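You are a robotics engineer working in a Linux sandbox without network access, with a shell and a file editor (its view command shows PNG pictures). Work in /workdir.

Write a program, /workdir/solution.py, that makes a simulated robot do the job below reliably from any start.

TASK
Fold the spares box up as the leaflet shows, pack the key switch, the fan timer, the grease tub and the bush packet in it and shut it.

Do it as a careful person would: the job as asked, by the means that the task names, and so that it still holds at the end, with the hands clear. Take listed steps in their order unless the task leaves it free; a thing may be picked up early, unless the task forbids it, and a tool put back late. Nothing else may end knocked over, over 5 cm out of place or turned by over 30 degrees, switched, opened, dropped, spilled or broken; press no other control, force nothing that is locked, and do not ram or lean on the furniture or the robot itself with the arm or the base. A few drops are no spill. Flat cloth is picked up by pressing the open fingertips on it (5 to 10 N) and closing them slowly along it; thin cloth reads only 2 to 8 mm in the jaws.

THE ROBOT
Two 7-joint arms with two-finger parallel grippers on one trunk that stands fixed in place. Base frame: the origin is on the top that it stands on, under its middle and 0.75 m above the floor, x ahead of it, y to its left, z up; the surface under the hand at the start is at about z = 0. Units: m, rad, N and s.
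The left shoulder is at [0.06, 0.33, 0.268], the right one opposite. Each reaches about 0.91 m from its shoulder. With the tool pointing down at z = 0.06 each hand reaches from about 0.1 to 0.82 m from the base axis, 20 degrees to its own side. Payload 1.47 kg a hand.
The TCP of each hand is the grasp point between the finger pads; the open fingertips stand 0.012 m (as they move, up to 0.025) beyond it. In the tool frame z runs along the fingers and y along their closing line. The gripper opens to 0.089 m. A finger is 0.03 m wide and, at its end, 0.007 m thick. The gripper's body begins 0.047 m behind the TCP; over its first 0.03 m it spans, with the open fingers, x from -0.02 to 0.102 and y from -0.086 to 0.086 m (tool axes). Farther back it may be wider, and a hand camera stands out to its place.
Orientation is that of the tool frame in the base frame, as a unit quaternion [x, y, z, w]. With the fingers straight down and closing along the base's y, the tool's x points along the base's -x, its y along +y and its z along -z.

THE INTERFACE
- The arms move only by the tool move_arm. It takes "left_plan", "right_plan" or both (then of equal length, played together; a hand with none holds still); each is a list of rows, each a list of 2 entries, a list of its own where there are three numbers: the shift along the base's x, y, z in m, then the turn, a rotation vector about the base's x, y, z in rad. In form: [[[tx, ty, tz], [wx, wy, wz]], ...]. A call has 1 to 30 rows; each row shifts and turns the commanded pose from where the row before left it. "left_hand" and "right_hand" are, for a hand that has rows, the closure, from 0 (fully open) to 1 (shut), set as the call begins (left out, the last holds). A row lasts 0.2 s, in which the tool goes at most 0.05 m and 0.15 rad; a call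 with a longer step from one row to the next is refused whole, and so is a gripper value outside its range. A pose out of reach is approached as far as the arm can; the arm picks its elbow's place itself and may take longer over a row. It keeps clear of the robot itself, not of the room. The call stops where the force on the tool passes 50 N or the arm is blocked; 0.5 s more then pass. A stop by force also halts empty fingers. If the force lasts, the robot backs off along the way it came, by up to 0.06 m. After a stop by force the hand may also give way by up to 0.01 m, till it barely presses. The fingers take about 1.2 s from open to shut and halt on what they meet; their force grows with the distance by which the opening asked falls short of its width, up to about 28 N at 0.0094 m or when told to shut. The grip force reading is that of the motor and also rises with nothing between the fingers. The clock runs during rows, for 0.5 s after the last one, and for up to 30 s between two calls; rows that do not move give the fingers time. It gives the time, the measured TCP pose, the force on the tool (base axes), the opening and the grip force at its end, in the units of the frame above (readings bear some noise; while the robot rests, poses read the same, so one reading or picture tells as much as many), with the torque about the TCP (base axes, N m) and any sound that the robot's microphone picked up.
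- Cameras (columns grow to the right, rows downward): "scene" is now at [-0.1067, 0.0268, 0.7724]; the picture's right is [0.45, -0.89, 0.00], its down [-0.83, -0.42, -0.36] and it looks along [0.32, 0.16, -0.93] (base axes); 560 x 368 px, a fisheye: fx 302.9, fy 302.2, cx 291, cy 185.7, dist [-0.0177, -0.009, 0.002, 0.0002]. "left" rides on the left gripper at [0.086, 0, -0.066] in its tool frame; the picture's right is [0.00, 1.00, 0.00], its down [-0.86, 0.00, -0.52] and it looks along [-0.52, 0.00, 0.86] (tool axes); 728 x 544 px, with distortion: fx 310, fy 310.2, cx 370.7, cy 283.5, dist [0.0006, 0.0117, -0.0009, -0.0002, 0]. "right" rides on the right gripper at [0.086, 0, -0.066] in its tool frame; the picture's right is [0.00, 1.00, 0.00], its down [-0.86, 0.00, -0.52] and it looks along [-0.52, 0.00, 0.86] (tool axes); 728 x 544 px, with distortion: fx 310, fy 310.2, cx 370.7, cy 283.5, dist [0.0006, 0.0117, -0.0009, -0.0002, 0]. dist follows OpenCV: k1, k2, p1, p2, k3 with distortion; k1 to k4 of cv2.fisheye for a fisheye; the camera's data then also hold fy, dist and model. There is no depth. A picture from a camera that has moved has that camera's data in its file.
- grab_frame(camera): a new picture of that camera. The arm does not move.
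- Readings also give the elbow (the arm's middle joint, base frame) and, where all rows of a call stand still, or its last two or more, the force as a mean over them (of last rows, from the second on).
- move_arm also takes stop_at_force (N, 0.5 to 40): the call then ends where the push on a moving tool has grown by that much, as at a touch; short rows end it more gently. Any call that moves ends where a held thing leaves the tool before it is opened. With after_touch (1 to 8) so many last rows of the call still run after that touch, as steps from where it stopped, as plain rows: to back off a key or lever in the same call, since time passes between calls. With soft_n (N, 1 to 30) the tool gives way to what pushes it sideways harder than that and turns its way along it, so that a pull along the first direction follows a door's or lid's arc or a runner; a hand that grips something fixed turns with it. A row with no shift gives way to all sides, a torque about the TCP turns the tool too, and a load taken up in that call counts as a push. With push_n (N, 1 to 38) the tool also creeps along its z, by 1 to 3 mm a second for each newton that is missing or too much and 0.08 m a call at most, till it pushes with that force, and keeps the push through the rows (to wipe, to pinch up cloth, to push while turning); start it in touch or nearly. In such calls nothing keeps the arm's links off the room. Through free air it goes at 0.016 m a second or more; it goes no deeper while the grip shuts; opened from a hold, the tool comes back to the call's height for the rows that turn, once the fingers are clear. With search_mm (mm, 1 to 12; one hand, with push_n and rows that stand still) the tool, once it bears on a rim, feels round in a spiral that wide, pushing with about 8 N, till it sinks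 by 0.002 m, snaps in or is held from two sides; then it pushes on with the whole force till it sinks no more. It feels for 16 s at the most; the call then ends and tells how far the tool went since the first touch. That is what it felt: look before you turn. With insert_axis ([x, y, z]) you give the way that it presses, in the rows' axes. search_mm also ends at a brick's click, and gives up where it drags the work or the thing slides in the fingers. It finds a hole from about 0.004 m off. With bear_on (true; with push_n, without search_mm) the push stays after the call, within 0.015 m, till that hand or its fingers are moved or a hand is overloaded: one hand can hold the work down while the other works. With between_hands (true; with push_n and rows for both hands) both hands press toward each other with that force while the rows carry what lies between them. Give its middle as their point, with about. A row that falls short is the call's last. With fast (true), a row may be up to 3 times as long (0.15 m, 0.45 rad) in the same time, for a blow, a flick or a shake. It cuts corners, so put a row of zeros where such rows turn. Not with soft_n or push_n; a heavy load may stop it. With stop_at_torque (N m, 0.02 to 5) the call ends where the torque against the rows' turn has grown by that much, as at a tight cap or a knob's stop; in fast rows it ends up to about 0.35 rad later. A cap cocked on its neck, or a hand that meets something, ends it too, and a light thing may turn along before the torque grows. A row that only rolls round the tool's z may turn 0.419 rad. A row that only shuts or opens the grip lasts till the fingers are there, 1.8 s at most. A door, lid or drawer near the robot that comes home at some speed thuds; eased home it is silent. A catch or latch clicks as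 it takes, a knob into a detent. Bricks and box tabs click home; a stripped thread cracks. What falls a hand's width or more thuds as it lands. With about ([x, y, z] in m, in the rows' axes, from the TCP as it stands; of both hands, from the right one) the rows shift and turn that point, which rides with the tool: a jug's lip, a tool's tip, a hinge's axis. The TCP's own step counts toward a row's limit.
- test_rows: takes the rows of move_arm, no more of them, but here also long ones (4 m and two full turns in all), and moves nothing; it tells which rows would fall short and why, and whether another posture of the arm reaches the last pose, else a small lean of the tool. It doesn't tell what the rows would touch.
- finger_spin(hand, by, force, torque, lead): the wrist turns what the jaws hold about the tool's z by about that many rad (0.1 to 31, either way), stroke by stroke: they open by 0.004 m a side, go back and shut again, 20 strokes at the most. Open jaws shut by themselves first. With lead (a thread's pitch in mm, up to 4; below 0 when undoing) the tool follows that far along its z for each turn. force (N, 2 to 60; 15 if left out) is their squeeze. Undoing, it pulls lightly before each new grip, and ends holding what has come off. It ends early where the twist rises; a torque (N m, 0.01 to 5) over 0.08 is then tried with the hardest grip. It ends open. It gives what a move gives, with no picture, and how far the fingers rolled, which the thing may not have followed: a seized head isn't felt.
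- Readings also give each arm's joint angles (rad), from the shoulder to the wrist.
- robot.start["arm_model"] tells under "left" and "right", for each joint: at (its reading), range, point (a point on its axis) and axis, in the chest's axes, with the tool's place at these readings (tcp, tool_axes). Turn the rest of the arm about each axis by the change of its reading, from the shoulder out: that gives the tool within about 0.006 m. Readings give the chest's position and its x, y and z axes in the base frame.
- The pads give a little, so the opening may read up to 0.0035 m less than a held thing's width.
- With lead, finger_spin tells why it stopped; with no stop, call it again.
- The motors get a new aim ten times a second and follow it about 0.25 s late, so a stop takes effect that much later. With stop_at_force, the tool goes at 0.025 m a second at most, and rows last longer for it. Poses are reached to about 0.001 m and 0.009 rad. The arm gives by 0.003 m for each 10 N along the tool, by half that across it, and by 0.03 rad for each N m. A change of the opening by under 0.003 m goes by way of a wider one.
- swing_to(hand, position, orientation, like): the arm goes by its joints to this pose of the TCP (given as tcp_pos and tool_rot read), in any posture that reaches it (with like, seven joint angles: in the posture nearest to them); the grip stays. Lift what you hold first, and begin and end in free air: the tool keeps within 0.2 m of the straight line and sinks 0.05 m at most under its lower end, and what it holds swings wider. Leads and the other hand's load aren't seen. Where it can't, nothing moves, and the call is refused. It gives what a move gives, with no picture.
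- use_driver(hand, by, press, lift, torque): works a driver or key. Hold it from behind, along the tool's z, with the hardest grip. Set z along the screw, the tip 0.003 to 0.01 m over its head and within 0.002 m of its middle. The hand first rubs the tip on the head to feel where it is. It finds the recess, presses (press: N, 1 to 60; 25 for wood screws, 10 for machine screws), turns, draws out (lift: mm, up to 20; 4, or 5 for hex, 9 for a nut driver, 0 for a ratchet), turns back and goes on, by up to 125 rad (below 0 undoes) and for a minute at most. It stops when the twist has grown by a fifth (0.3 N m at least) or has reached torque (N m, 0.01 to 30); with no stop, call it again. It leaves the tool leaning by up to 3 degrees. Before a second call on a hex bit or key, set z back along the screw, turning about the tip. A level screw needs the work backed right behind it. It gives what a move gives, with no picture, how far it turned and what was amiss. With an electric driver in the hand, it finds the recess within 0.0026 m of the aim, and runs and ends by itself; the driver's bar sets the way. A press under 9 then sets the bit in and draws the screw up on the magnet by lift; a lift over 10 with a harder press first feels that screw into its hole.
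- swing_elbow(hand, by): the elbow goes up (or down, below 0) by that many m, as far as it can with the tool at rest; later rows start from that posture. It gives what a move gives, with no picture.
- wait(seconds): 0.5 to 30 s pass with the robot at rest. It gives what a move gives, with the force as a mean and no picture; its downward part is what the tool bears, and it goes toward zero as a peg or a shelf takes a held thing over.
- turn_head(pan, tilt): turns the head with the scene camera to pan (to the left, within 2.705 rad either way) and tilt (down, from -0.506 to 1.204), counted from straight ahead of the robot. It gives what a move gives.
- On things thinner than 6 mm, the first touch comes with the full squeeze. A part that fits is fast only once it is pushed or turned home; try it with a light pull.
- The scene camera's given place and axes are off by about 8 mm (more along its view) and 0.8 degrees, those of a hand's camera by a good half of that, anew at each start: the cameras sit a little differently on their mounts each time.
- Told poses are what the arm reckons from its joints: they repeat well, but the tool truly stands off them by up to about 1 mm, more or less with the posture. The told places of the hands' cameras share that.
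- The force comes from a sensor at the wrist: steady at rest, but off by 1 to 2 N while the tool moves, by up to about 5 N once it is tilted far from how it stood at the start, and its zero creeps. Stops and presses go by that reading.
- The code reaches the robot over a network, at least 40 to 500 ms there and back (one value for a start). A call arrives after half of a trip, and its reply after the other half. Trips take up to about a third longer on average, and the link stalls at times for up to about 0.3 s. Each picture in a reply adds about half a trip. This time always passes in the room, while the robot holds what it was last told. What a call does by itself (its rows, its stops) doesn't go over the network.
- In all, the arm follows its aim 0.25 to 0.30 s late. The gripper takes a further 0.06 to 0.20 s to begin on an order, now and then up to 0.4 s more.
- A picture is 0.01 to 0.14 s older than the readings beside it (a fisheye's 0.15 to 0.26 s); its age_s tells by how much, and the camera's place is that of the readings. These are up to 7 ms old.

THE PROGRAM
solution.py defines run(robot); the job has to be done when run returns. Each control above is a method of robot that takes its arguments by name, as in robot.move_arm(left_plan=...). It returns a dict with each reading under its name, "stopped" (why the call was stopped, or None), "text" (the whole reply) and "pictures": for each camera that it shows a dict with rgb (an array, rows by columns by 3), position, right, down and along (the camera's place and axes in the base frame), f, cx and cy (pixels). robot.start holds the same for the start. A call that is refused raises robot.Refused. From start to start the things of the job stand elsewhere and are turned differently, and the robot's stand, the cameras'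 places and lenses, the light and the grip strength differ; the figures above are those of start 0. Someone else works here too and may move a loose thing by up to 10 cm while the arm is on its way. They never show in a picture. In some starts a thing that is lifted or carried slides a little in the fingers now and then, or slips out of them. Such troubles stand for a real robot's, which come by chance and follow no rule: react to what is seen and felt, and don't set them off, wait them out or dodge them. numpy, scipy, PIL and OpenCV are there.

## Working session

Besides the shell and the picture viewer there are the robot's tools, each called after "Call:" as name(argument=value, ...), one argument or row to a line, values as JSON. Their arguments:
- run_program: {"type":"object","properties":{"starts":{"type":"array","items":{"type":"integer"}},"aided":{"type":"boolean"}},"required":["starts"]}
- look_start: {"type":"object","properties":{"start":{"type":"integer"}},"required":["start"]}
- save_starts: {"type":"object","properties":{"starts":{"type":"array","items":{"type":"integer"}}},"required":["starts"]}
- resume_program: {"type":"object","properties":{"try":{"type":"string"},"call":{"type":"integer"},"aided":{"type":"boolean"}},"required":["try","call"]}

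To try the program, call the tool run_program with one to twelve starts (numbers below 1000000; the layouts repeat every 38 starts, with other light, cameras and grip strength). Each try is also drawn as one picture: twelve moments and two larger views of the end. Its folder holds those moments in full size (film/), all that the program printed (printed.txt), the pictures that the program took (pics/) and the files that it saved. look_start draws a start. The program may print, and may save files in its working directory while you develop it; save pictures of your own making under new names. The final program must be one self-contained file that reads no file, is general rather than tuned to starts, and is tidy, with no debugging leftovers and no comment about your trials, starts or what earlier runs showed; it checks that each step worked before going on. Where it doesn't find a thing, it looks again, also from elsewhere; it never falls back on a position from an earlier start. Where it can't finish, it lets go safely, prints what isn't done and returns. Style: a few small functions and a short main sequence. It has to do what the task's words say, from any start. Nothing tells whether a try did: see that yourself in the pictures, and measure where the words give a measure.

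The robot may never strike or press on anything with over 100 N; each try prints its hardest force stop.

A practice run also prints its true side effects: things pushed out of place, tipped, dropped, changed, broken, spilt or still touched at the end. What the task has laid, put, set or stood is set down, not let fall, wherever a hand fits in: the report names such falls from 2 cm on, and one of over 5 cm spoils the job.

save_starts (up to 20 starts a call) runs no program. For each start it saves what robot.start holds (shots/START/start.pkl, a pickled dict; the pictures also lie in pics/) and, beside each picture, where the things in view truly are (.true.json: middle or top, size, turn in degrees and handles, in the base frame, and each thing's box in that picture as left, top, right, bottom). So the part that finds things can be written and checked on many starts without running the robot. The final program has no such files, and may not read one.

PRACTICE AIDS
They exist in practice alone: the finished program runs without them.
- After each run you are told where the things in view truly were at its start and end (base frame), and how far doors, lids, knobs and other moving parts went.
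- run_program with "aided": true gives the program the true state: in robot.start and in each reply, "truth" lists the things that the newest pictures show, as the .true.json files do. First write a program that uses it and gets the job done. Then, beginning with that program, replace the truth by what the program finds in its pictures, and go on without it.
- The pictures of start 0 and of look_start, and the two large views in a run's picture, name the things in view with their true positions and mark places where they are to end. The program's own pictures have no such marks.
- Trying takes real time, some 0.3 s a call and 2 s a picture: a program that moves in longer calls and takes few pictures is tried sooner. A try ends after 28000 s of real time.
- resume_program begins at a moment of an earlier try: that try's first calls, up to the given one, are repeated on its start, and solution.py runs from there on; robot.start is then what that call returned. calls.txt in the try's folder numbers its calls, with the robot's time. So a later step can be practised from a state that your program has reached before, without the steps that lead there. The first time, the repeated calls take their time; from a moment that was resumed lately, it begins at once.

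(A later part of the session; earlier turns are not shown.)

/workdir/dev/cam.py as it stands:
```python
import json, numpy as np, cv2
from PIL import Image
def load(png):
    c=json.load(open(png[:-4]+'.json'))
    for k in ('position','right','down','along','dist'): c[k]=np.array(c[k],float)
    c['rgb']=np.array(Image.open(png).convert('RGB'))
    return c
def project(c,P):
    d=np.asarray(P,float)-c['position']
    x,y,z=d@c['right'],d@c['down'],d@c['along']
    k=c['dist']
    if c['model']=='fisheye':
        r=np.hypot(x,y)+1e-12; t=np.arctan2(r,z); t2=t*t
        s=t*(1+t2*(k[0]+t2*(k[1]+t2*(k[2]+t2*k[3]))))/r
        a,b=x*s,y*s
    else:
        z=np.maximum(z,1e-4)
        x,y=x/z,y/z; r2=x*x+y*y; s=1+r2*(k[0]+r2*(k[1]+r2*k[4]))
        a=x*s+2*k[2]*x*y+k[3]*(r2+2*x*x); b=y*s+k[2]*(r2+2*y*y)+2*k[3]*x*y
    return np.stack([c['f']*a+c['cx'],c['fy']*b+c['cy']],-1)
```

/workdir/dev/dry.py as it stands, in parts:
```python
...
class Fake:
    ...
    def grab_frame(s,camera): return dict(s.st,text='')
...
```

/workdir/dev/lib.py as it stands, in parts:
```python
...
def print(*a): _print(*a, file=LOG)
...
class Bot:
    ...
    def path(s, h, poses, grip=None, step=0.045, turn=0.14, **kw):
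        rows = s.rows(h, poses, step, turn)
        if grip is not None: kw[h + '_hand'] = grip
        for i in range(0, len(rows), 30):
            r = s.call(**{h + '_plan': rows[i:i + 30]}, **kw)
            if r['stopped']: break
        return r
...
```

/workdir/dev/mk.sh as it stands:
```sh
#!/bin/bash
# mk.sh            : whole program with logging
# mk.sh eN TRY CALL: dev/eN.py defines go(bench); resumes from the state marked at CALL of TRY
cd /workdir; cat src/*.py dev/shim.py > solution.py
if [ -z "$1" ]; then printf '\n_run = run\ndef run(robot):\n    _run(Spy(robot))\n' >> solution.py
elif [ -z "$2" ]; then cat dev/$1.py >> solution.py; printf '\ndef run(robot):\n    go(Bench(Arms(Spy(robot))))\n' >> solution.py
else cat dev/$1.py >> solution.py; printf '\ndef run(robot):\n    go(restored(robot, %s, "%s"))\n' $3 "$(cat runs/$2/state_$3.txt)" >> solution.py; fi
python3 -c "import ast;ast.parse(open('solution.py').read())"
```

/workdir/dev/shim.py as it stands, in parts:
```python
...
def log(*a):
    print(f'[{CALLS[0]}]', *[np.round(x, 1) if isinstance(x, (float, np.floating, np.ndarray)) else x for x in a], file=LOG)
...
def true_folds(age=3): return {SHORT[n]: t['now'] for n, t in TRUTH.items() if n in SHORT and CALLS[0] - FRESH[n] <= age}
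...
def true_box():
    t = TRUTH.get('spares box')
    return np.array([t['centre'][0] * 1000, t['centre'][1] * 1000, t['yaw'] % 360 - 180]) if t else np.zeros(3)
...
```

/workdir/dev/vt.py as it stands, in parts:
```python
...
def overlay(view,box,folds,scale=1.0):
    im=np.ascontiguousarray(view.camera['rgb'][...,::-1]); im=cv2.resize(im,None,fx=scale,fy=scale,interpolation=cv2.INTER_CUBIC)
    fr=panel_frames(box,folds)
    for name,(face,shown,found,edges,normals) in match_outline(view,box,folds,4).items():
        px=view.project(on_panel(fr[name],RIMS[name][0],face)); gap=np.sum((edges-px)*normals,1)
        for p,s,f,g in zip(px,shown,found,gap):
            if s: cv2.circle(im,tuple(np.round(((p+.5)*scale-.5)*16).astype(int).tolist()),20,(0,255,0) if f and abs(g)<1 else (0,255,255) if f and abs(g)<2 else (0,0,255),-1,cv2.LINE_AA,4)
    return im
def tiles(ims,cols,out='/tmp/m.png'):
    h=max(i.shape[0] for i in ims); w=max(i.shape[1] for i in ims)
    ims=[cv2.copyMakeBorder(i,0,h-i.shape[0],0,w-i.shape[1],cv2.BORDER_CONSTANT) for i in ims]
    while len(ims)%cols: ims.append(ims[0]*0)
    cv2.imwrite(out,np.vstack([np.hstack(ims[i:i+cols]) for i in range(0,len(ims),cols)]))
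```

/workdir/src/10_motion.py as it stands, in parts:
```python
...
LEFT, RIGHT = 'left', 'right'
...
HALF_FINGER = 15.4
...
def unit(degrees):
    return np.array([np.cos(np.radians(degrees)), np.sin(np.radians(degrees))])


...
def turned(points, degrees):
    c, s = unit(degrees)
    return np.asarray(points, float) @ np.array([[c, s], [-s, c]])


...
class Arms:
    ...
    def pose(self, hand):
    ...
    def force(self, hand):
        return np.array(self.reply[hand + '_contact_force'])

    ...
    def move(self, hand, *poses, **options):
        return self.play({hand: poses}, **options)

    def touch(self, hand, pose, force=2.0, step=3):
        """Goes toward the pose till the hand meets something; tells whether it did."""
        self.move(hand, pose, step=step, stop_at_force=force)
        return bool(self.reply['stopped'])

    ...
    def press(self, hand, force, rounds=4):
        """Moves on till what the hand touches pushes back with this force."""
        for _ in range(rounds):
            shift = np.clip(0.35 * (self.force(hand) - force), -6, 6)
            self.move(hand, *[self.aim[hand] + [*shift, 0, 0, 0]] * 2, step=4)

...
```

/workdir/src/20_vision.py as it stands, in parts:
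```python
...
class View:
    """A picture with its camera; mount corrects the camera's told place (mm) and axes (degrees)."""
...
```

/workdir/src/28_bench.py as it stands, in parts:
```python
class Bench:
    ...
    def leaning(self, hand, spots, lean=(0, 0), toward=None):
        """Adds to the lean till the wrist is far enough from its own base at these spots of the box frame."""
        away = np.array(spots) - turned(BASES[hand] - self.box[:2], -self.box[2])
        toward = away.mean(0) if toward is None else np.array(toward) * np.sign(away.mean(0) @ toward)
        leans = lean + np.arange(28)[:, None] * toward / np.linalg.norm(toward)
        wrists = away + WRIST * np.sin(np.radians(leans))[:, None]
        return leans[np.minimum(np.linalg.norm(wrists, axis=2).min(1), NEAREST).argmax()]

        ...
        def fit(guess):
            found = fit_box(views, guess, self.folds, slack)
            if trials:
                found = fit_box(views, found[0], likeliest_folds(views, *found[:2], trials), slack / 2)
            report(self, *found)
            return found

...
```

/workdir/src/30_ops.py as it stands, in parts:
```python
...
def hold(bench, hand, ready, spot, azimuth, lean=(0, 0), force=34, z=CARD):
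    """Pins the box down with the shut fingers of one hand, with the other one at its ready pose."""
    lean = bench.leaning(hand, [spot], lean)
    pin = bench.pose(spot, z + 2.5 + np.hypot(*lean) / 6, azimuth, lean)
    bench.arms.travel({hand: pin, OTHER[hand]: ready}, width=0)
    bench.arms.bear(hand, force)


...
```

```bash
cd /workdir; cat runs/042_start2/log.txt | cut -c1-220 | sed -n 1,330p | grep -v "jaws\|scan"
```

```text
[19] survey [ 272. -196.   -3.] [ 274. -196.   -2.] [296. 176.  44.]
[19] slide [ 300. -180.    0.] [-45 138] [  35 -255] 49 [ 300. -180.    0.] 43.7
[24]   fit q=96 [ 278.3 -196.    -2.8] err [ 4.3 -0.  -0.8]
[27] press 3.3 3.4 [-1.1  2.2  5.5] [-2.4  1.4  6.7]
[29] slid [-1.3 -1.9  5.4] [-2.9 -1.3  6.5]
[32]   fit q=96 [ 296.  -184.7   -1. ] err [ 4.  -0.7  0. ]
[44] calibrate right [-2.5  2.4 -3.5  0.2 -1.1 -0.2] [ 292.  -184.4   -0.9] [ 292. -184.   -1.] 96.9
[56] calibrate left [-8.6  3.1 -2.5 -4.5 -2.2  0.2] [ 290. -185.   -1.] [ 292. -184.   -1.] 96.2
[56] slide [ 300. -180.    0.] [ 45 138] [ -35 -255] 49 [ 300. -180.    0.] 44.6
[59]   fit q=100 [ 292.6 -185.7   -1. ] err [ 0.6 -1.7  0. ]
[62] press 3.3 3.4 [-2.3  3.1  7. ] [-1.4  0.7  4. ]
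[64] slid [-1.6 -0.5  6.5] [-3.3 -2.1  6.8]
[67]   fit q=99 [ 296.6 -183.    -0.7] err [ 0.6 -1.  -0.7]
[71]   fit q=98 [ 295.1 -182.6   -0.7] err [-0.9 -0.6 -0.7]
[71] == far side t=112
[77] pressed [-1.6 -1.4 30. ] [ 249.5 -226.6    2.9  -45.6   -0.8   -0.4]
[78] bear [-2.5 -2.  33.4] [ 249.6 -226.6    2.8  -45.6   -0.8   -0.5]
[85] edge 0.4 -0.2 [10.   0.6  1.5] 7.8 -2.8 0.8 [0. 0.]
[86] lifted [10.8  5.4  6.7]
[91] held 149.3 168.7 [ 1.7  3.5 12.2]
[96]   fit q=98 [ 293.  -182.9   -0.1] err [-1.  -0.9 -0.1] FS=86/87 FFE=-24/-24 FBE=-24/-24
[96] == near side t=156
[102] pressed [-2.6  2.8 27.7] [ 329.3 -133.8    5.    69.8   14.5    3.5]
[103] bear [-3.8  7.1 35.7] [ 329.3 -133.9    4.8   69.9   14.5    3.3]
[110] edge 0.7 -2.8 [-9.  -0.9  0.9] 3.5 1.7 1.0 [0. 3.]
[111] lifted [-11.7  -6.6  11.4]
[116] held 152.2 153.2 [-3.4 -0.9  5.8]
[121]   fit q=97 [ 292.5 -180.9    1.1] err [-0.5 -0.9  0.1] FS=86/87 NS=87/87 FFE=-24/-24 NFE=-22/-22 FBE=-24/-24 NBE=-22/-22
[121] == near back ear t=201
[124] pinch 2.9 [ 0.   0.4 -0.3]
[125] ear [ 0.7 -0.1  0.1] [19.9  1.8] False
[131]   fit q=96 [ 291.8 -178.     0.2] err [-1.2 -1.  -0.8] FS=86/87 NS=85/86 FFE=-24/-24 NFE=-23/-22 FBE=-24/-24 NBE=82/81
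[131] == far back ear t=222
[134] pinch 7.7 [ 3.3 -3.2  2.4]
[135]   > stopped in row 14 (right hand): the force on the tool passed its limit at 56 N (the readings are from after the stop); the commanded pose is now the measured one
[135] ear [ 1.1 -0.4  0.2] [ 0. -5.] False
[141]   fit q=96 [ 290.  -159.7   -0.9] err [-1.  -0.7  0.1] FS=86/86 NS=86/86 FFE=-22/-22 NFE=-23/-22 FBE=82/62 NBE=82/80
[141] == far front ear t=242
[144] pinch 2.9 [0.4 0.1 0. ]
[145] ear [-0.5  0.5 -0.4] [0. 5.] False
[151]   fit q=95 [ 290.2 -162.9   -2. ] err [-0.8 -0.9  0. ] FS=85/86 NS=86/86 FFE=83/82 NFE=-22/-22 FBE=83/62 NBE=81/80
[151] == near front ear t=264
[154] pinch 2.9 [ 0.1 -0.2  0.1]
[155] ear [ 0.4  1.1 -0.5] [ 0. 22.] True
[161]   fit q=95 [ 287.6 -168.3   -1.2] err [-0.4 -0.3 -0.2] FS=85/86 NS=86/86 FFE=83/82 NFE=41/81 FBE=83/62 NBE=81/80
[161] == near front ear t=286
[164] pinch 2.9 [ 0.3 -0.3  0.1]
[166] ear [ 1.5  3.7 -0.7] [ 0. 23.] True
[172]   fit q=94 [ 285.2 -173.1   -0.2] err [-0.8 -1.1 -0.2] FS=85/86 NS=86/86 FFE=84/82 NFE=82/85 FBE=83/62 NBE=81/80
[172] == front wall t=310
[178] pressed [-3.1  1.9 28.7] [ 285.4 -229.4    3.5   -0.5   -0.6  -22.3]
[179] bear [-2.9  1.9 28.6] [ 285.4 -229.4    3.5   -0.5   -0.6  -22.3]
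[186] edge 0.5 0.9 [0.3 7.3 1.4] 4.2 0.9 0.4 [0. 0.]
[187] lifted [ 0.1  2.3 -0.2]
[189] rolled [-0.1 -0.4  3.3]
[190] topped [0.  0.1 1.9] 50.4
[199]   > stopped in row 3 (left hand): the held thing left the tool; the commanded pose is now the measured one
[200]   > stopped in row 3 (left hand): the held thing left the tool; the commanded pose is now the measured one
[202] pinch 0 9.2 [-1.5  3.2  5.3]
[203] pinch 0 9.2 [-1.3  2.7  4.6]
[204] pinch 0 9.2 [-1.6  2.4  3.8]
[205] pinch 5 9.2 [0.  0.  0.5]
[206] pinch 8.5 9.2 [-0.3  0.3  0. ]
[207] pinch 12 12.1 [-0.2  0.2 -0.1]
[208] pinch 36 36.1 [-0.4  0.2 -0.1]
[212]   > heard: click, click
[212] seated [-0.6  0.8  1.3] 48.1
[216]   fit q=84 [ 284.9 -171.9   -0.1] err [-1.1  0.1 -0.1] FS=89/90 NS=90/90 FFE=87/90 NFE=90/90 FBE=83/62 NBE=81/80 FW=92/89 WT=94/90 IW=95/89
[216] == far wing t=382
[216] carry [305. -70.   0.] 11.3
[219] pinch 9.7 [-0.2  0.1 -0.1]
[225]   fit q=94 [305.3 -70.3  -0.6] err [-0.7 -0.3 -0.6] FS=89/90 NS=90/90 FFE=90/90 NFE=90/90 FBE=83/62 NBE=82/80 FW=90/89 WT=95/89 IW=95/90
[231] pressed [-7.3  6.  43.2] [ 274.1 -289.6    5.7  -45.6   -1.4  -17.6]
[232] bear [-4.9  5.  37.5] [ 274.1 -289.7    5.8  -45.5   -1.4  -17.6]
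[239] edge 0.3 1.3 [11.1 -2.1  0. ] 9.4 -2.3 1.5 [0. 0.]
[240] lifted [11.   2.8  4.7]
[245] held 156.0 160.7 [1.  1.3 2.6]
[250]   fit q=93 [299.  -69.5   0.1] err [-1.  -0.5  0.1] FS=89/90 NS=90 FFE=90/90 NFE=90/90 FBE=83/62 NBE=82/80 FW=88/89 WT=95/89 IW=95/90 FW=90/91
[250] == tuck t=446
[250] carry [350. -50.   0.] 8.4
[253] pinch 9.7 [-0.3  0.3 -0.3]
[259]   fit q=89 [349.7 -50.9  -0.3] err [-0.3 -0.9 -0.3] FS=89/90 NS=89/90 FFE=90/90 NFE=90/90 FBE=83/62 NBE=82/80 FW=89/89 WT=95/88 IW=95/91 FW=90/91
[265] pressed [-4.1  6.3 25.4] [ 369.8 -222.1    3.6   -0.5   -0.4   26.4]
[266] bear [-5.7 10.1 29.7] [ 370.  -222.1    3.5   -0.4   -0.4   26.2]
[273] edge 0.7 0.7 [ -1.1 -11.6   2.3] 2.8 0.3 0.9 [0. 0.]
[274] lifted [ -4.9 -10.9  11.3]
[279] held 140.1 142.8 [ 1.9 -1.7  2.6]
[284]   fit q=89 [349.4 -51.2  -0.2] err [-0.6 -1.2 -0.2] FS=89/90 NS=89/90 FFE=90/90 NFE=90/90 FBE=83/62 NBE=82/80 FW=88/89 WT=95/88 IW=95/91 FW=90/91 T=83
[284] == near wing t=505
[290] pressed [-2.9  4.3 26.4] [ 384.1 -201.5    5.    69.9   14.6    3.3]
[291] bear [-4.6  8.  34.4] [ 384.2 -201.5    4.8   69.9   14.6    3.2]
[298] edge 1.3 -3.0 [-11.5   0.1   3.3] 7.7 3.3 1.5 [0. 9.]
[299] lifted [-17.4  -4.5  13.4]
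[304] held 155.2 156.7 [-1.2 -0.3  3.9]
[309]   fit q=83 [348.3 -56.    0.5] err [ 0.3 -8.  -0.5] FS=90/90 NS=89/90 FFE=90/90 NFE=90/90 FBE=82/62 NBE=82/80 FW=82/89 WT=94/88 IW=94/91 FW=91/91 NW=87/89 T=90
[309] == back wall t=552
[315] pressed [-0.5  0.1 24.6] [349.7 -27.3   9.9   0.5  -1.1  23.6]
[316] bear [-0.5  0.1 24.6] [349.7 -27.3   9.9   0.5  -1.1  23.6]
[319] tuck pinch 3.3
[321] lid up [-0.4 -1.6  0. ]
[329]   fit q=83 [342.  -50.1   0.3] err [-1.  -5.1 -0.7] FS=88/90 NS=90 FFE=90/90 NFE=90/90 FBE=83 NBE=82 FW=84/89 WT=93/95 IW=94/85 BW=0 L=27/25 FW=91/91 NW=90/89 T=85/68
[329] == back wall t=590
[335] pressed [-1.3  0.6 24.3] [343.  -29.7   7.7   0.2  -1.1  21.1]
[336] bear [-1.4  0.7 24.5] [343.  -29.7   7.6   0.1  -1.1  21. ]
[338] under [0.6 0.4 0.2] [ 333.2 -287.2   32.4  -89.7    0.5  -39.7]
[339] behind [ 0.8 -0.5  1.1]
[340] upright [ 0.  -2.   0.4]
[341]    snap [345. -33.   1.] L=111 NW=105 T=68 WT=88
[348]   fit q=77 [346.2 -44.    1.2] err [ 3.2 -9.   0.2] FS=93 NS=84/90 FFE=90/90 NFE=90/90 FBE=82 NBE=82 FW=79/89 WT=94/88 IW=95/91 BW=14 L=46/58 FW=80/73 NW=83/89 T=88/68
[348] == key switch t=630
[351]   thing [284. 240.  45.] 54.4
[354]   thing [284. 240.  45.] 76.4
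[356]   still 87.1
[356]   truly key switch along/across [ 2.1 -0.7] yaw 1.0 z [0.008, 0.036] tilt 0 age 0
[357] down [284. 240.  14.  45.   0.  -0.] 15.0 [-0.5  0.2  0. ]
[358] grip 26.0 [-0.3  0.1  0.4]
[360] carried 26.0 [-0.4  0.3 -0.6] [289.9 -57.3  72.5  91.2   0.1  -0.1]
[361] set 1.2 26.0 [-0.6  0.   0.5]
[362]    snap [343. -35.   1.] NW=89 WT=88
[369]   fit q=69 [344.1 -37.9   1.1] err [ 1.1 -2.9  0.1] FS=91/89 NS=88 FFE=90/90 NFE=90/90 FBE=82 NBE=82 FW=87/89 WT=94/88 IW=95/91 BW=8 L=51/58 FW=84/73 NW=86/89 T=82/68
[369]   fit q=20 [ 343.6 -119.7  174.9] err [  0.6 -84.7 173.9] FS=86/89 NS=93 FFE=90/90 NFE=90/90 FBE=82 NBE=82 FW=91/89 WT=93/88 IW=94/91 BW=14 L=46/58 FW=91/73 NW=87/89 T=83/68
[369]   truly key switch along/across [-4.1 -2.6] yaw -0.1 z [0.003, 0.031] tilt 0 age 0
[369] == fan timer t=667
[372]   thing [360. 188.  45.] 94.4
[375]   thing [360. 188.  45.] 92.4
[377]   still 77.4
[377]   truly fan timer along/across [2.1 0.7] yaw 1.0 z [0.008, 0.04] tilt 0 age 0
[378] down [360. 188.  14.  45.   0.  -0.] 14.6 [-0.5  0.3 -0.2]
[379] grip 44.0 [-0.5  0.4  0.2]
[381] carried 44.0 [-0.4  0.5 -0.5] [339.9 -75.6  72.5  90.9   0.2   0.1]
[382] set 0.6 44.0 [-0.7  0.1  0.6]
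[383]    snap [343. -35.   1.] L=58 WT=88
[390]   fit q=73 [343.2 -36.5   1.1] err [ 0.2 -1.5  0.1] FS=89/89 NS=88 FFE=90/90 NFE=90/90 FBE=82/62 NBE=82 FW=88/89 WT=95/88 IW=95/91 BW=7 L=51/58 FW=80/73 NW=88/89 T=84/68
[390]   fit q=15 [ 342.1 -125.1  173.2] err [ -0.9 -90.1 172.2] FS=87/89 NS=93 FFE=90/90 NFE=90/90 FBE=82/62 NBE=82 FW=91/89 WT=94/88 IW=94/91 BW=14 L=47/58 FW=93/73 NW=87/89 T=83/68
[390]   truly fan timer along/across [ 1.6 -1.1] yaw -0.1 z [0.003, 0.035] tilt 0 age 0
[390] == grease tub t=701
[393]   thing [300. 116.  15.] 83.4
[396]   thing [300. 116.  15.] 78.1
[398]   still 97.3
[398]   truly grease tub along/across [1.7 1.5] yaw 1.0 z [0.008, 0.036] tilt 0 age 0
[399] down [300. 116.  14.  75.   0.  -0.] 14.5 [-0.5  0.3  0.1]
[400] grip 45.1 [-0.4  0.6  0.1]
[402] carried 45.1 [-0.5  0.4 -0.4] [337.8 -17.5  72.1  90.8   0.3   0.2]
[403] set 0.6 45.1 [-0.5  0.1  0.4]
[404]    snap [343. -35.   1.] WT=88
[410]   fit q=72 [343.4 -36.9   1.1] err [ 0.4 -1.9  0.1] FS=90/89 NS=88 FFE=90/90 NFE=90/90 FBE=82/62 NBE=82 FW=88/89 WT=95/88 IW=95/91 BW=7 L=51/58 FW=80/73 NW=87/89 T=85/68
[410]   fit q=17 [ 341.2 -124.9  173.1] err [ -1.8 -89.9 172.1] FS=87/89 NS=92 FFE=90/90 NFE=90/90 FBE=82/62 NBE=82 FW=92/89 WT=94/88 IW=94/91 BW=13 L=45/58 FW=92/73 NW=87/89 T=83/68
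[410]   truly grease tub along/across [ 1.9 -1. ] yaw 0.9 z [0.003, 0.031] tilt 0 age 0
[410] == bush packet t=733
[413]   thing [220. 168. 135.] 41.3
[416]   thing [220. 168. 135.] 71.7
[418]   still 98.2
[418]   truly bush packet along/across [2.1 2.1] yaw 2.0 z [0.008, 0.03] tilt 0 age 0
[419] down [220. 168.  14. -45.   0.  -0.] 14.4 [-0.4  0.2  0. ]
[420] grip 36.1 [-0.4  0.2  0.3]
[422] carried 36.1 [-0.3  0.3 -0.8] [394.6 -46.3  72.5  90.8  -0.2  -0.1]
[423] set 5.9 36.1 [-0.8  0.7  0.9]
[424]    snap [343. -35.   1.] FW=73 WT=88
[430]   fit q=70 [345.6 -36.8   1. ] err [ 0.6 -1.8  0. ] FS=89 NS=89/90 FFE=90/90 NFE=90/90 FBE=82 NBE=82 FW=87/89 WT=95/88 IW=95/91 BW=7 L=51/58 FW=81/73 NW=88/89 T=84/68
[430]   fit q=20 [ 345.3 -125.4  173.9] err [  0.3 -90.4 172.9] FS=85 NS=93/90 FFE=90/90 NFE=90/90 FBE=82 NBE=82 FW=91/89 WT=93/88 IW=94/91 BW=12 L=45/58 FW=93/73 NW=87/89 T=83/68
[430]   truly bush packet along/across [ 0.9 -0.2] yaw -0.0 z [0.003, 0.025] tilt 0 age 0
[430] == lid t=766
[436] pressed [-2.1  1.4 12.3] [374.1  42.   46.7  91.    4.3  12.5]
[437] bear [-1.9  2.1 14.6] [374.2  41.6  46.8  91.    4.4  12.5]
[439] under [0.9 0.4 0.3] [ 339.1 -233.8   94.8  -89.1    1.1  -39.9]
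[440] behind [0.5 0.  0.3]
[441] upright [ -2.1 -15.5   6. ]
[442]    snap [350.   2.  -2.] BW=8 L=96 NW=89 T=68 WT=88
[443] lower 58 [ 1.1 -1.3  2.7] [-0.2  0.3  0. ]
[444]    snap [347.  18.   0.] BW=3 L=111 NW=105 T=68 WT=88
[446] lower 64 [ 0.6 -2.2  3.2] [-0.5  0.2  0. ]
[447]    snap [347.  18.   0.] BW=3 L=114 NW=108 T=68 WT=88
[449] lower 80 [ 0.3 -2.1  5.1] [-0.2  0.3 -0.1]
[450]    snap [347.  18.   0.] L=125 NW=118 T=68 WT=88
[452] pressed [ 1.8 -2.4  2.8] 42.3
[457]   fit q=22 [349.4 -37.2   1.8] err [  1.4 -58.2  -0.2] FS=90/89 NS=89/90 FFE=90 NFE=90/90 FBE=82 NBE=82/84 FW=94/89 WT=96/88 IW=96/91 BW=15 L=91/73 FW=91/69 NW=86/89 T=84/68
[457]   fit q=22 [  36.9 -356.  -107.8] err [-311.1 -377.  -109.8] FS=89/89 NS=89/90 FFE=90 NFE=90/90 FBE=82 NBE=82/84 FW=91/89 WT=95/88 IW=95/91 BW=65 L=1/73 FW=90/69 NW=86/89 T=83/68
[475] survey [  80. -324. -135.] [348.  21.   2.] [304. 236.  48.]
[476]   > right hand out of reach, approached as far as the arm can: row 13 (row 13: the arm would meet the robot's body; short by 0.0 m and 0.122 rad)
[477]   > left hand out of reach, approached as far as the arm can: row 7 (row 7: the arm would meet the other arm; short by 0.031 m and 0.0 rad)
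[478]   > left hand out of reach, approached as far as the arm can: row 4 (row 4: the arm would meet the other arm; short by 0.004 m and 0.0 rad)
[478] NOT DONE a hand did not get to its place
```

```bash
cd /workdir; sed -n '/== near wing/,$p' runs/042_start15/log.txt | cut -c1-150 | grep -v "jaws\|scan" | head -60; echo ------; sed -n '/== near wing/,/== key/p' runs/042_start37/log.txt | cut -c1-200 | grep -v "jaws\|scan" | head -60
```

```text
[296] == near wing t=537
[302] pressed [-3.2  5.2 26.1] [ 387.1 -253.8    3.8   69.8   14.8    3.1]
[303] bear [-3.6  9.1 34.3] [ 387.2 -253.8    3.6   69.7   14.5    2.8]
[310] edge 1.9 -1.7 [-10.4  -0.2   1.6] 4.9 3.0 1.9 [ 0. 20.]
[311] lifted [ 0.2 -0.3 -0.7]
[316] held 154.7 156.1 [ 0.2 -0.5 -0.4]
[321]   fit q=86 [ 349.9 -101.5    0.2] err [-0.1 -0.5  0.2] FS=89/90 NS=89/90 FFE=90/90 NFE=90/90 FBE=83/83 NBE=82/78 FW=88/89 WT=95/87 IW=94/92 FW=9
[321] == near wing t=584
[327] pressed [-3.9  6.  27. ] [ 386.1 -252.1    3.8   70.4   14.8    3.3]
[328] bear [-3.9  9.1 33.6] [ 386.2 -252.1    3.7   70.5   14.5    3.2]
[335] edge 1.8 -3.0 [-11.   -0.6   2.4] 6.2 2.8 1.9 [ 0. 20.]
[336] lifted [ 0.2 -0.5 -0.7]
[341] held 158.2 155.1 [ 0.3 -0.4 -0.7]
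[347]   fit q=88 [ 349.  -102.     0.7] err [ 0.  -1.  -0.3] FS=89/90 NS=89/90 FFE=90/90 NFE=90/90 FBE=84/83 NBE=82/78 FW=89/89 WT=95/87 IW=95/92 FW=9
[347] == near wing t=630
[353] pressed [-2.3  4.4 24.6] [ 387.4 -253.9    4.    70.7   14.4    3.5]
[354] bear [-4.4 10.1 35.1] [ 387.4 -254.     3.8   70.9   14.4    3.6]
[361] edge 2.1 -3.1 [-13.6  -0.2   5.1] 6.3 2.8 1.8 [ 0. 20.]
[362] lifted [ 0.3 -0.1 -0.5]
[367] held 157.1 155.9 [ 0.3 -0.4 -0.7]
[372]   fit q=90 [ 348.7 -102.5    1. ] err [-0.3 -0.5 -0. ] FS=89/90 NS=89/90 FFE=90/90 NFE=90/90 FBE=84/82 NBE=82/78 FW=89/89 WT=95/87 IW=95/92 FW=9
[372] == near wing t=675
[378] pressed [-3.2  3.8 25.7] [ 388.1 -253.1    4.    70.7   14.5    3.5]
[379] bear [-4.3 10.  35.1] [ 388.2 -253.1    3.8   70.9   14.2    3.4]
[386] edge 2.0 -2.7 [-12.2  -1.5   1.9] 7.2 3.3 2.2 [ 0. 20.]
[387] lifted [ 0.  -0.2 -1. ]
[392] held 159.1 158.0 [ 0.  -0.4 -0.8]
[397]   fit q=89 [ 347.2 -101.7    1.3] err [ 0.2 -0.7  0.3] FS=89/90 NS=89/90 FFE=90/90 NFE=90/90 FBE=84/82 NBE=83/78 FW=89/89 WT=95/87 IW=94/92 FW=9
[397] NOT DONE the near wing could not be folded
[397] == bush packet t=721
[400]   thing [264. 164.   0.] 51.8
[403]   thing [264. 160. 175.] 67.9
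[405]   still 57.6
[408]   thing [264. 160. 175.] 67.0
[410]   still 58.6
[413]   thing [264. 160. 175.] 67.0
[415]   still 59.1
[418]   thing [264. 160. 175.] 67.8
[420]   still 56.7
[426]   fit q=90 [ 347.3 -102.1    1.3] err [ 0.3 -1.1  0.3] FS=89/90 NS=89/90 FFE=90/90 NFE=90/90 FBE=83/82 NBE=82/78 FW=89/89 WT=95/87 IW=95/92 FW=9
[426]   truly bush packet along/across [272.9 128.2] yaw 81.7 z [0.008, 0.03] tilt 0 age 0
[426] == bush packet t=754
[429]   thing [252. 156.  85.] 46.9
[432]   thing [264. 160. 175.] 61.3
[435]   thing [264. 160.   0.] 67.1
[437]   still 57.4
[440]   thing [264. 160. 175.] 68.5
[442]   still 60.5
[445]   thing [264. 160.   0.] 68.4
[447]   still 55.6
[453]   fit q=90 [ 347.3 -102.1    1.3] err [ 0.3 -1.1  0.3] FS=89/90 NS=89/90 FFE=90/90 NFE=90/90 FBE=83/82 NBE=82/78 FW=88/89 WT=95/87 IW=95/92 FW=9
[453]   truly bush packet along/across [273.  128.2] yaw 81.7 z [0.008, 0.03] tilt 0 age 0
[453] == bush packet t=785
[457]   thing [264. 160. 175.] 71.7
[460]   thing [264. 160. 175.] 67.7
[462]   still 59.3
[465]   thing [264. 160.   0.] 68.2
[467]   still 63.8
[470]   thing [264. 160. 175.] 68.2
[472]   still 58.7
------
[335] == near wing t=605
[341] pressed [-1.8  1.1 29.8] [382.7  46.3   5.3  69.1  14.3   2.7]
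[342] bear [-3.5  3.6 34.7] [382.7  46.4   5.   69.3  14.3   2.6]
[349] edge 0.3 -0.8 [-9.1  0.3  0.5] 5.1 1.6 0.6 [0. 0.]
[350] lifted [ 0.  -0.1  0.1]
[355] held 154.9 155.1 [ 0.  -0.2  0.3]
[360]   fit q=91 [346.9 197.7  -0.6] err [ 1.9 -0.3 -0.6] FS=89/89 NS=89/90 FFE=90/90 NFE=90/90 FBE=82/82 NBE=82/80 FW=89/89 WT=90/88 IW=90/91 FW=90/91 NW=5 T=82/82
[360] == near wing t=648
[366] pressed [-3.7  2.8 30.6] [380.8  47.    5.3  69.6  14.5   2.8]
[367] bear [-3.7  3.7 34.9] [380.9  47.2   5.   69.6  14.4   2.9]
[374] edge 0.5 -0.3 [-10.3   0.3   1.5] 6.4 1.6 0.6 [0. 0.]
[375] lifted [-13.7  -5.3  10.6]
[380] held 157.0 157.4 [-2.2 -0.5  1.9]
[385]   fit q=82 [343.5 194.2  -0.3] err [ 0.5 -5.8 -0.3] FS=88/89 NS=90/90 FFE=90/90 NFE=90/90 FBE=82/82 NBE=82 FW=86/89 WT=90/88 IW=90/91 FW=89/91 NW=91/91 T=84
[385] == back wall t=691
[388]   > stopped in row 2 (left hand): the force on the tool passed its limit at 51 N (the readings are from after the stop); the commanded pose is now the measured one
[391]   > stopped in row 3 (left hand): the force on the tool passed its limit at 60 N (the readings are from after the stop); the commanded pose is now the measured one
[391] pressed [-2.1 -0.4  6.6] [347.1 223.9   6.2   0.6  -1.6  19.9]
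[392] bear [ 0.8 -0.2 11.8] [349.9 222.9   6.3   0.5  -1.6  19.8]
[393]   > stopped in row 1 (left hand): the force on the tool passed its limit at 54 N (the readings are from after the stop); the commanded pose is now the measured one
[396] tuck pinch 2.7
[398] lid up [ 1.3 -0.7 -1.1]
[406]   fit q=80 [346.7 193.3  -0.5] err [ 0.7 -6.7  0.5] FS=89 NS=90/90 FFE=90/90 NFE=90/90 FBE=82 NBE=82 FW=85/89 WT=90/94 IW=90/85 BW=8 L=22/20 FW=92/90 NW=90/91 T=84/68
[406] == back wall t=727
[412] pressed [1.2 0.5 0.5] [336.2 216.1   8.7  -0.6   0.1  21.7]
[413] bear [-1.7  1.2 20.7] [341.6 214.1   7.3  -0.1  -0.4  20.2]
[414]   > stopped in row 4 (left hand): the force on the tool passed its limit at 54 N (the readings are from after the stop); the commanded pose is now the measured one
[415] under [ 0.6 -0.8 -0.3] [334.3 -40.8  42.8 -90.5  -0.3 -40. ]
[416] behind [ 0.5 -2.5  0.5]
[417] upright [ 1.2 -4.8  2.9]
[418]    snap [344. 202.   1.] L=81 NW=99 T=68 WT=93
[425]   fit q=85 [343.7 199.7   1. ] err [-0.3 -0.3 -0. ] FS=88/90 NS=91 FFE=90/90 NFE=90/90 FBE=82 NBE=82 FW=89/89 WT=90/93 IW=90/86 BW=21 L=37/40 FW=90/91 NW=89/91 T=82/68
[425] == key switch t=767
```

```bash
cd /workdir; grep -h -E "^\[[0-9]+\] (==.*(side|wing|tuck|front wall)|edge|lifted|held)" runs/042_start{22,31,37,15}/log.txt | cut -c1-100 | awk '/==/{printf "\n%s ", $0; next} {$1=""; printf "|%s", $0}' | cut -c1-190
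```

```text
[105] == far side t=189 | edge 0.5 -1.3 [10.3 0. 1.5] 7.5 -1.9 1.2 [0. 0.]| lifted [11.1 5.4 7.7]| held 150.6 166.5 [ 2.4 3.5 10.4]
[130] == near side t=234 | edge 0.4 -2.3 [-10.3 -1.8 3. ] 2.4 0.8 0.5 [0. 0.]| lifted [-10.1 -5.3 9.7]| held 152.2 152.4 [-3.7 -1.4 5.6]
[195] == front wall t=364 | edge 0.7 -1.4 [0.3 5.7 0.1] 4.2 2.4 0.8 [0. 0.]| lifted [-0.2 2.7 1.7]
[262] == front wall t=479 
[299] == front wall t=542 
[337] == front wall t=609 
[84] == far side t=150 | edge 0.0 -0.1 [9.8 1.7 1.3] 7.0 -2.0 0.8 [0. 0.]| lifted [9.8 4.1 7.6]| held 151.4 165.2 [ 2.5 1.9 10.1]
[109] == near side t=194 | edge 0.5 -3.2 [-9.7 -0.1 0.6] 5.2 2.5 3.1 [0. 0.]| lifted [-10.4 -6.5 11.2]| held 150.9 153.1 [-5. -0.6 6.3]
[196] == front wall t=375 | edge 0.4 2.6 [-2.1 8.7 4.7] 4.0 0.6 0.2 [0. 0.]| lifted [-1.6 4.2 4.3]
[241] == front wall t=489 
[279] == front wall t=553 
[317] == front wall t=617 
[117] == far side t=225 | edge 0.5 -0.8 [9.2 0. 1.5] 7.4 -1.8 1.0 [0. 0.]| lifted [ 9.8 -3.9 5.8]| held 149.2 168.7 [ 3. -2.9 14. ]
[142] == near side t=266 | edge 0.9 -1.7 [-9.8 0.6 3.5] 4.5 1.9 0.7 [-0. -2.]| lifted [ 0.6 -0.1 0.3]| held 150.2 150.5 [0.4 0.2 0.2]
[167] == near side t=310 | edge 1.0 -1.4 [-10.5 0.7 1.7] 5.1 2.1 1.0 [-0. -2.]| lifted [-11.8 5.4 11.6]| held 153.5 153.2 [-2.6 1.8 5.8]
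[232] == front wall t=438 | edge 0.8 0.5 [0.7 7.2 1.3] 1.1 0.1 0.7 [0. 0.]| lifted [0. 3.1 1.7]
[276] == far wing t=506 | edge 0.2 -1.2 [ 9.6 -0.4 1.8] 7.8 -1.9 0.5 [0. 0.]| lifted [13.5 3.5 6.7]| held 154.9 162.0 [ 2.5 -0.3 3. ]
[301] == tuck t=550 | edge 0.4 1.1 [ 1.1 -12.1 0.6] 6.5 2.6 0.6 [0. 0.]| lifted [ -4.3 -13.7 14.5]| held 140.5 143.4 [ 0.1 -3.1 2.3]
[335] == near wing t=605 | edge 0.3 -0.8 [-9.1 0.3 0.5] 5.1 1.6 0.6 [0. 0.]| lifted [ 0. -0.1 0.1]| held 154.9 155.1 [ 0. -0.2 0.3]
[360] == near wing t=648 | edge 0.5 -0.3 [-10.3 0.3 1.5] 6.4 1.6 0.6 [0. 0.]| lifted [-13.7 -5.3 10.6]| held 157.0 157.4 [-2.2 -0.5 1.9]
[93] == far side t=171 | edge -0.4 0.2 [9.8 0.7 0.9] 8.0 -2.7 0.3 [0. 0.]| lifted [9.4 3.2 5.7]| held 148.5 170.9 [ 2.6 4.8 15.7]
[118] == near side t=214 | edge 0.7 -1.6 [-9.4 -1.3 0.9] 4.5 1.5 0.9 [0. 6.]| lifted [-12.8 -7.5 12.7]| held 152.5 153.4 [-3.5 -2.1 5.5]
[184] == front wall t=346 | edge 0.0 -0.6 [-1. 9.1 4.8] 4.7 0.6 0.2 [0. 0.]| lifted [0.3 1.7 0.9]
[228] == far wing t=418 | edge -0.1 0.7 [ 9.9 -0.3 0.8] 8.6 -2.4 0.1 [0. 0.]| lifted [10.9 1.3 6.1]| held 155.7 159.6 [ 1.1 -1.5 3. ]
[262] == tuck t=481 | edge 0.6 2.0 [ 0. -12.5 1.7] 4.0 -0.7 0.4 [0. 0.]| lifted [ 0.2 -5.4 1.8]| held 140.7 142.0 [ 1.4 -1.6 2.3]
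[296] == near wing t=537 | edge 1.9 -1.7 [-10.4 -0.2 1.6] 4.9 3.0 1.9 [ 0. 20.]| lifted [ 0.2 -0.3 -0.7]| held 154.7 156.1 [ 0.2 -0.5 -0.4]
[321] == near wing t=584 | edge 1.8 -3.0 [-11. -0.6 2.4] 6.2 2.8 1.9 [ 0. 20.]| lifted [ 0.2 -0.5 -0.7]| held 158.2 155.1 [ 0.3 -0.4 -0.7]
[347] == near wing t=630 | edge 2.1 -3.1 [-13.6 -0.2 5.1] 6.3 2.8 1.8 [ 0. 20.]| lifted [ 0.3 -0.1 -0.5]| held 157.1 155.9 [ 0.3 -0.4 -0.7]
[372] == near wing t=675 | edge 2.0 -2.7 [-12.2 -1.5 1.9] 7.2 3.3 2.2 [ 0. 20.]| lifted [ 0. -0.2 -1. ]| held 159.1 158.0 [ 0. -0.4 -0.8]
```

```bash
cd /workdir; cat dev/vt.py; ls runs/042_start2/pics | grep png | tr '\n' ' ' | cut -c1-1500; cat dev/dry.py | head -70
```

```text
"""offline helpers for the vision code"""
import sys, json, glob, time, numpy as np, cv2
sys.path.insert(0,'/workdir/dev')
from cam import load
NS={'log':lambda *a:None}
exec(''.join(open(f).read() for f in sorted(glob.glob('/workdir/src/[0-8]*.py'))),NS); globals().update(NS)
np.set_printoptions(precision=1,suppress=True,linewidth=200)
def overlay(view,box,folds,scale=1.0):
    im=np.ascontiguousarray(view.camera['rgb'][...,::-1]); im=cv2.resize(im,None,fx=scale,fy=scale,interpolation=cv2.INTER_CUBIC)
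    fr=panel_frames(box,folds)
    for name,(face,shown,found,edges,normals) in match_outline(view,box,folds,4).items():
        px=view.project(on_panel(fr[name],RIMS[name][0],face)); gap=np.sum((edges-px)*normals,1)
        for p,s,f,g in zip(px,shown,found,gap):
            if s: cv2.circle(im,tuple(np.round(((p+.5)*scale-.5)*16).astype(int).tolist()),20,(0,255,0) if f and abs(g)<1 else (0,255,255) if f and abs(g)<2 else (0,0,255),-1,cv2.LINE_AA,4)
    return im
def tiles(ims,cols,out='/tmp/m.png'):
    h=max(i.shape[0] for i in ims); w=max(i.shape[1] for i in ims)
    ims=[cv2.copyMakeBorder(i,0,h-i.shape[0],0,w-i.shape[1],cv2.BORDER_CONSTANT) for i in ims]
    while len(ims)%cols: ims.append(ims[0]*0)
    cv2.imwrite(out,np.vstack([np.hstack(ims[i:i+cols]) for i in range(0,len(ims),cols)]))
000_left.png 000_right.png 000_scene.png 006_left.png 007_right.png 013_left.png 014_right.png 015_scene.png 021_left.png 022_right.png 028_right.png 039_right.png 044_right.png 049_right.png 053_right.png 059_left.png 064_left.png 068_left.png 072_right.png 083_right.png 086_left.png 087_right.png 116_left.png 117_right.png 145_left.png 146_right.png 157_left.png 158_right.png 168_left.png 169_right.png 180_left.png 181_right.png 191_left.png 192_right.png 203_left.png 204_right.png 251_left.png 252_right.png 261_left.png 262_right.png 288_left.png 289_right.png 297_left.png 299_right.png 324_left.png 325_right.png 351_left.png 352_right.png 372_left.png 373_right.png 386_left.png 392_left.png 393_right.png 397_left.png 400_left.png 402_left.png 408_left.png 414_left.png 415_right.png 419_left.png 422_left.png 424_left.png 430_left.png 436_left.png 437_right.png 440_left.png 444_left.png 446_left.png 452_left.png 457_left.png 458_right.png 461_left.png 464_left.png 466_left.png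 473_left.png 478_left.png 479_right.png 491_left.png 493_left.png 497_left.png 500_left.png 506_left.png 507_right.png 512_left.png 513_right.png 518_left.png 519_right.png 520_scene.png 525_left.png 526_right.png 
"""Plays solution.py on a robot without physics or vision and reports the least kinematic margins per call."""
import sys, pickle, glob, numpy as np, os, traceback
sys.path.insert(0,'/workdir/dev'); import kin
from scipy.spatial.transform import Rotation as Rot
from layouts import things
from cam import load
LIM=dict(arms=18,hands=0,ownL=20,ownR=20,pole=5,j4L=-3,j4R=-3,j7L=3,j7R=3)
class Fake:
    class Refused(Exception): pass
    def __init__(s,n):
        s.start=pickle.load(open(f'/workdir/shots/{n}/start.pkl','rb')); s.T=things(n); s.st=dict(s.start); s.n=0; s.start['truth']=list(s.T.values()); s.seen=set()
    def pose(s,h): return np.array(s.st[h+'_tcp_pos']),Rot.from_quat(s.st[h+'_tool_rot']).as_matrix()
    def move_arm(s,**kw):
        s.n+=1; n=len(kw.get('left_plan') or kw.get('right_plan')); assert n<=30; w={}
        stop='stop_at_force' in kw; s.st['clock']+=0.6+0.2*n
        for i in range(n):
            for h in ('left','right'):
                if h+'_plan' in kw:
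                    d,r=map(np.array,kw[h+'_plan'][i]); p,R=s.pose(h); roll=np.linalg.norm(np.cross(r,R[:,2]))<0.01 and np.linalg.norm(d)<1e-4
                    assert np.linalg.norm(d)<=0.05 and np.linalg.norm(r)<=(0.419 if roll else 0.15),(d,r)
                    if stop and s.step not in S.THINGS: d=d*0.45
                    s.st[h+'_tcp_pos']=list(p+d); s.st[h+'_tool_rot']=list((Rot.from_rotvec(r)*Rot.from_matrix(R)).as_quat())
                    if h+'_hand' in kw: s.st[h+'_width']=max(0.089*(1-kw[h+'_hand']),0.009)
            if (i%2==0 or i==n-1) and s.n>1:
                m=kin.check(s.pose('left'),s.pose('right'),s.st['left_width'],s.st['right_width'])
                for k,v in m.items(): w[k]=min(w.get(k,1e9),v)
        bad={k:round(v) for k,v in w.items() if v<LIM[k]}
        where=[f.name+':'+str(f.lineno) for f in traceback.extract_stack() if f.filename.endswith('solution.py') and f.name not in ('run','fold','fold_box','f','play','move','travel','hover','touch')]
        if bad and (where[0],*bad) not in s.seen: s.seen.add((where[0],*bad)); print('  ',s.step,bad,*[np.round(s.pose(h)[0]*1e3) for h in ('left','right')],where[:2])
        return dict(s.st,stopped='touch' if stop else None,text='',truth=[])
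    def wait(s,**k): s.n+=1; return dict(s.st,text='')
    turn_head=wait
    def grab_frame(s,camera): return dict(s.st,text='')
    def swing_to(s,hand,position,orientation,like):
        s.st[hand+'_tcp_pos']=position; s.st[hand+'_tool_rot']=orientation; s.st[hand+'_joint angles']=like; s.st['clock']+=1.5; return dict(s.st,text='')
if __name__=='__main__':
    os.chdir('/tmp'); sys.path.insert(0,'/workdir'); import solution as S
    S.Arms.force=lambda s,h: np.array([0,0,7.]); S.Bench.view=lambda s,c: None; S.Bench.update=lambda s,v,r=None,slack=0: True; S.fit_box=lambda v,b,f,slack: (b,f,1)
    S.search_thing=lambda v,t,a,r: [np.array([*(1000*np.array(f.T[k]['centre'][:2])),f.T[k]['yaw']]) for k in S.THINGS if S.THINGS[k] is t][0]
    S.still_there=lambda *a: True; S.Arms.width=lambda s,h: S.THINGS[f.step].width if f.step in S.THINGS else 9
    class V: mount=np.zeros(6); camera={'model':'x'}
    S.Bench.view=lambda s,c: V
    for n in map(int,sys.argv[1:]):
        f=Fake(n); f.step='start'; S.mark=lambda b,name: (setattr(f,'step',name),f.places.append(tuple(b.box.round().astype(int).tolist())) if tuple(b.box.round()) not in f.places else 0); f.places=[]
        run=glob.glob('/workdir/runs/037_*'); d=[r for r in run if int(r.split('start')[1])%38==n]
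        files=[x for x in sorted(glob.glob(d[0]+'/pics/*.png')) if '/000' not in x and 'scene' not in x] if d else [f'/workdir/shots/{n}/pics/000_{c}.png' for c in ('scene','left','right')]
        S.TRUTH.clear(); S.Spy(f); views=[S.View(load(x),np.zeros(6)) for x in files]; S.search_box=lambda v,fo: S.true_box()
        if not hasattr(S,"fr"): S.fr=S.free_room; S.st=S.search_tray
        S.search_tray=lambda v: np.array([*(1000*np.mean([f.T[k]['centre'][:2] for k in S.THINGS],0)),f.T['key switch']['yaw']]); S.free_room=lambda v,b,fo,t: S.fr(views,b,fo,S.st(views))
        print('layout',n); S.run(f); print('   calls',f.n,'clock',round(f.st['clock']),f.places)
```

```bash
cd /workdir; cat > /tmp/a.py <<'E'
import sys; sys.path.insert(0,'/workdir/dev')
from vt import *
import pickle,zlib,base64
st=pickle.loads(zlib.decompress(base64.b64decode(open('runs/042_start2/state_309.txt').read())))
print(st['box'],st['folds'])
vs=[View(load(f'runs/042_start2/pics/{n}.png'),st['mounts'][n[4:]],n[4:]) for n in ('351_left','352_right')]
folds={**st['folds'],'front wall':89,'wall top':88,'inner wall':91,'tuck':82,'near wing':89,'far wing':91}
ims=[overlay(v,np.array([348,-48,1.]),folds,1.6)[120:800,250:950] for v in vs]
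tiles(ims,2)
E
python3 /tmp/a.py
```

```text
[348.3 -56.    0.5] {'far front ear': 90, 'far back ear': np.float64(82.38835378839485), 'far side': 89, 'near front ear': 90, 'near back ear': np.float64(81.7392781042431), 'near side': 89, 'wall top': np.float64(94.23067058645309), 'inner wall': np.float64(94.5493593302606), 'front wall': np.float64(91.50025608723229), 'far wing': np.float64(90.40813202826801), 'tuck': np.float64(83.28885586328458), 'near wing': np.float64(86.9269723174684)}
```

View /tmp/m.png

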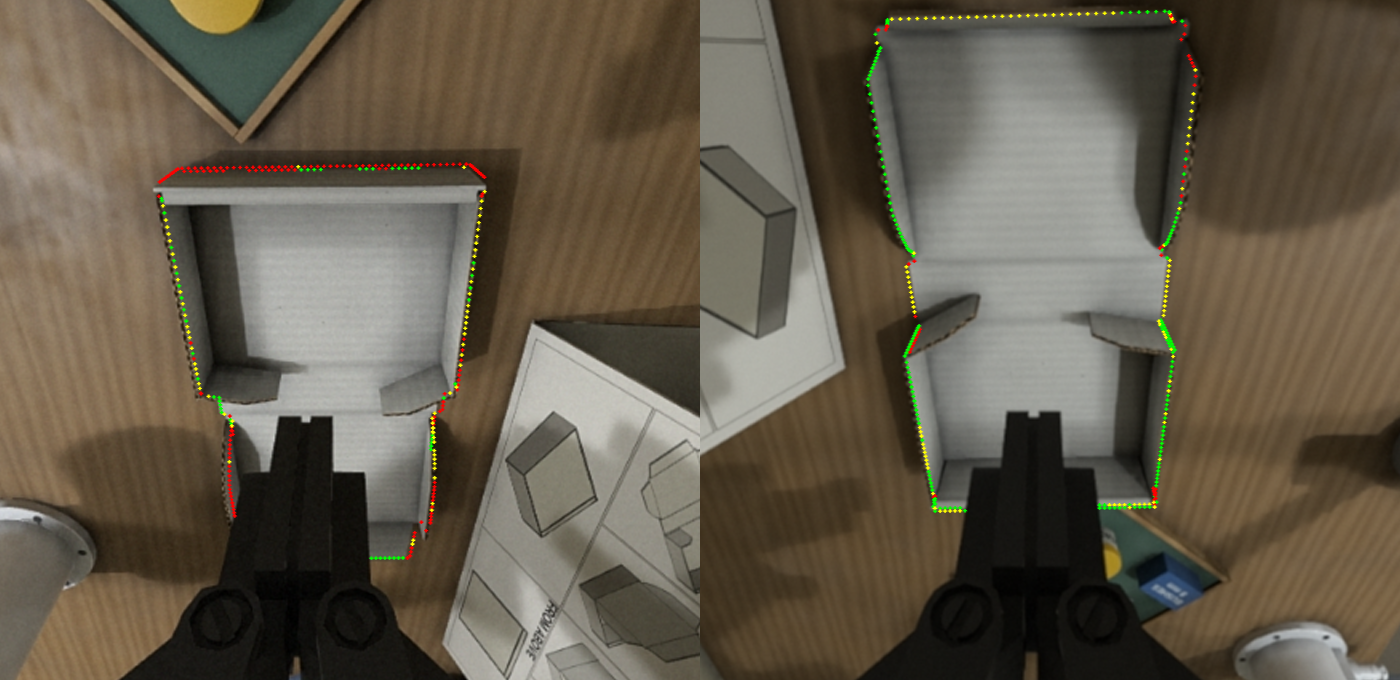

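```bash
cd /workdir
cat > dev/e14.py <<'E'
def go(bench):
    arms, hand, name, along = bench.arms, RIGHT, 'near wing', -165
    make = lambda r, z, lean: bench.pose((-(r + HALF_FINGER), along), z, 180, lean)
    root, length = 82, 36.4; edge = root + length
    def reach(pose): return -turned(pose[:2] - bench.box[:2], -bench.box[2])[0] - HALF_FINGER
    log('lean needed', bench.leaning(hand, [(-150, along)], toward=(0, 1)))
    hold(bench, LEFT, make(edge + 9, 7, (0, 20)), (35, -120), 70, (15, 3))
    for lean, preload, down, step in [((0, 20), 10, 0.3, 3), ((0, 20), 10, -2, 3), ((0, 20), 6, -2, 3), ((0, 20), 14, -2, 3), ((6, 20), 10, -2, 3),
                                ((0, 0), 10, 0.3, 3), ((0, 0), 10, -2, 3), ((0, 0), 6, -2, 3), ((0, 0), 14, -2, 3), ((6, 0), 10, -2, 3), ((-3, 0), 10, -2, 3)]:
        at = lambda r, z: make(r, z, lean)
        arms.move(hand, at(edge + 9, 10)); arms.touch(hand, at(edge + 9, -4), step=2); table = arms.pose(hand)[2]
        arms.move(hand, at(edge + 9, table + 0.3), at(edge - 1, table + 0.3), step=3)
        arms.press(hand, [-preload, 0, 2 if down > 0 else 7], rounds=5)
        p0, a0 = arms.pose(hand), arms.aim[hand].copy(); f0 = arms.force(hand); out = []
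        arm = reach(a0) - root; low = a0[2]
        arms.move(hand, *[at(root + r, low + z) for r, z in arm * unit(np.arange(3, 22, 3)).T], step=6)
        for _ in range(5):
            out.append(f'({-arms.force(hand)[0]:.0f},{arms.force(hand)[2]:.1f},r{reach(arms.pose(hand)) - edge:.1f},z{arms.pose(hand)[2] - table:.1f})')
            if -arms.force(hand)[0] < 2: break
            arms.move(hand, *[arms.aim[hand]] * 4)
        arms.robot.grab_frame(camera='right')
        log('trial', lean, preload, down, 'table', table, 'r', reach(p0) - edge, 'z', p0[2] - table, 'aim', reach(a0) - edge, a0[2] - table, f0, *out, true_folds().get(name))
        arms.move(hand, at(edge + 9, 14), step=6); arms.robot.grab_frame(camera='right'); log('  rest', true_folds().get(name), true_box())
E
bash dev/mk.sh e14 042_start15 93; grep -n "== far side" runs/042_start15/log.txt; grep "^\[93\]" runs/042_start15/log.txt
```

```text
26:[93] == far side t=171
[93]   fit q=99 [ 319.  -202.8    1.2] err [-0.   0.2  0.2]
[93] == far side t=171
```

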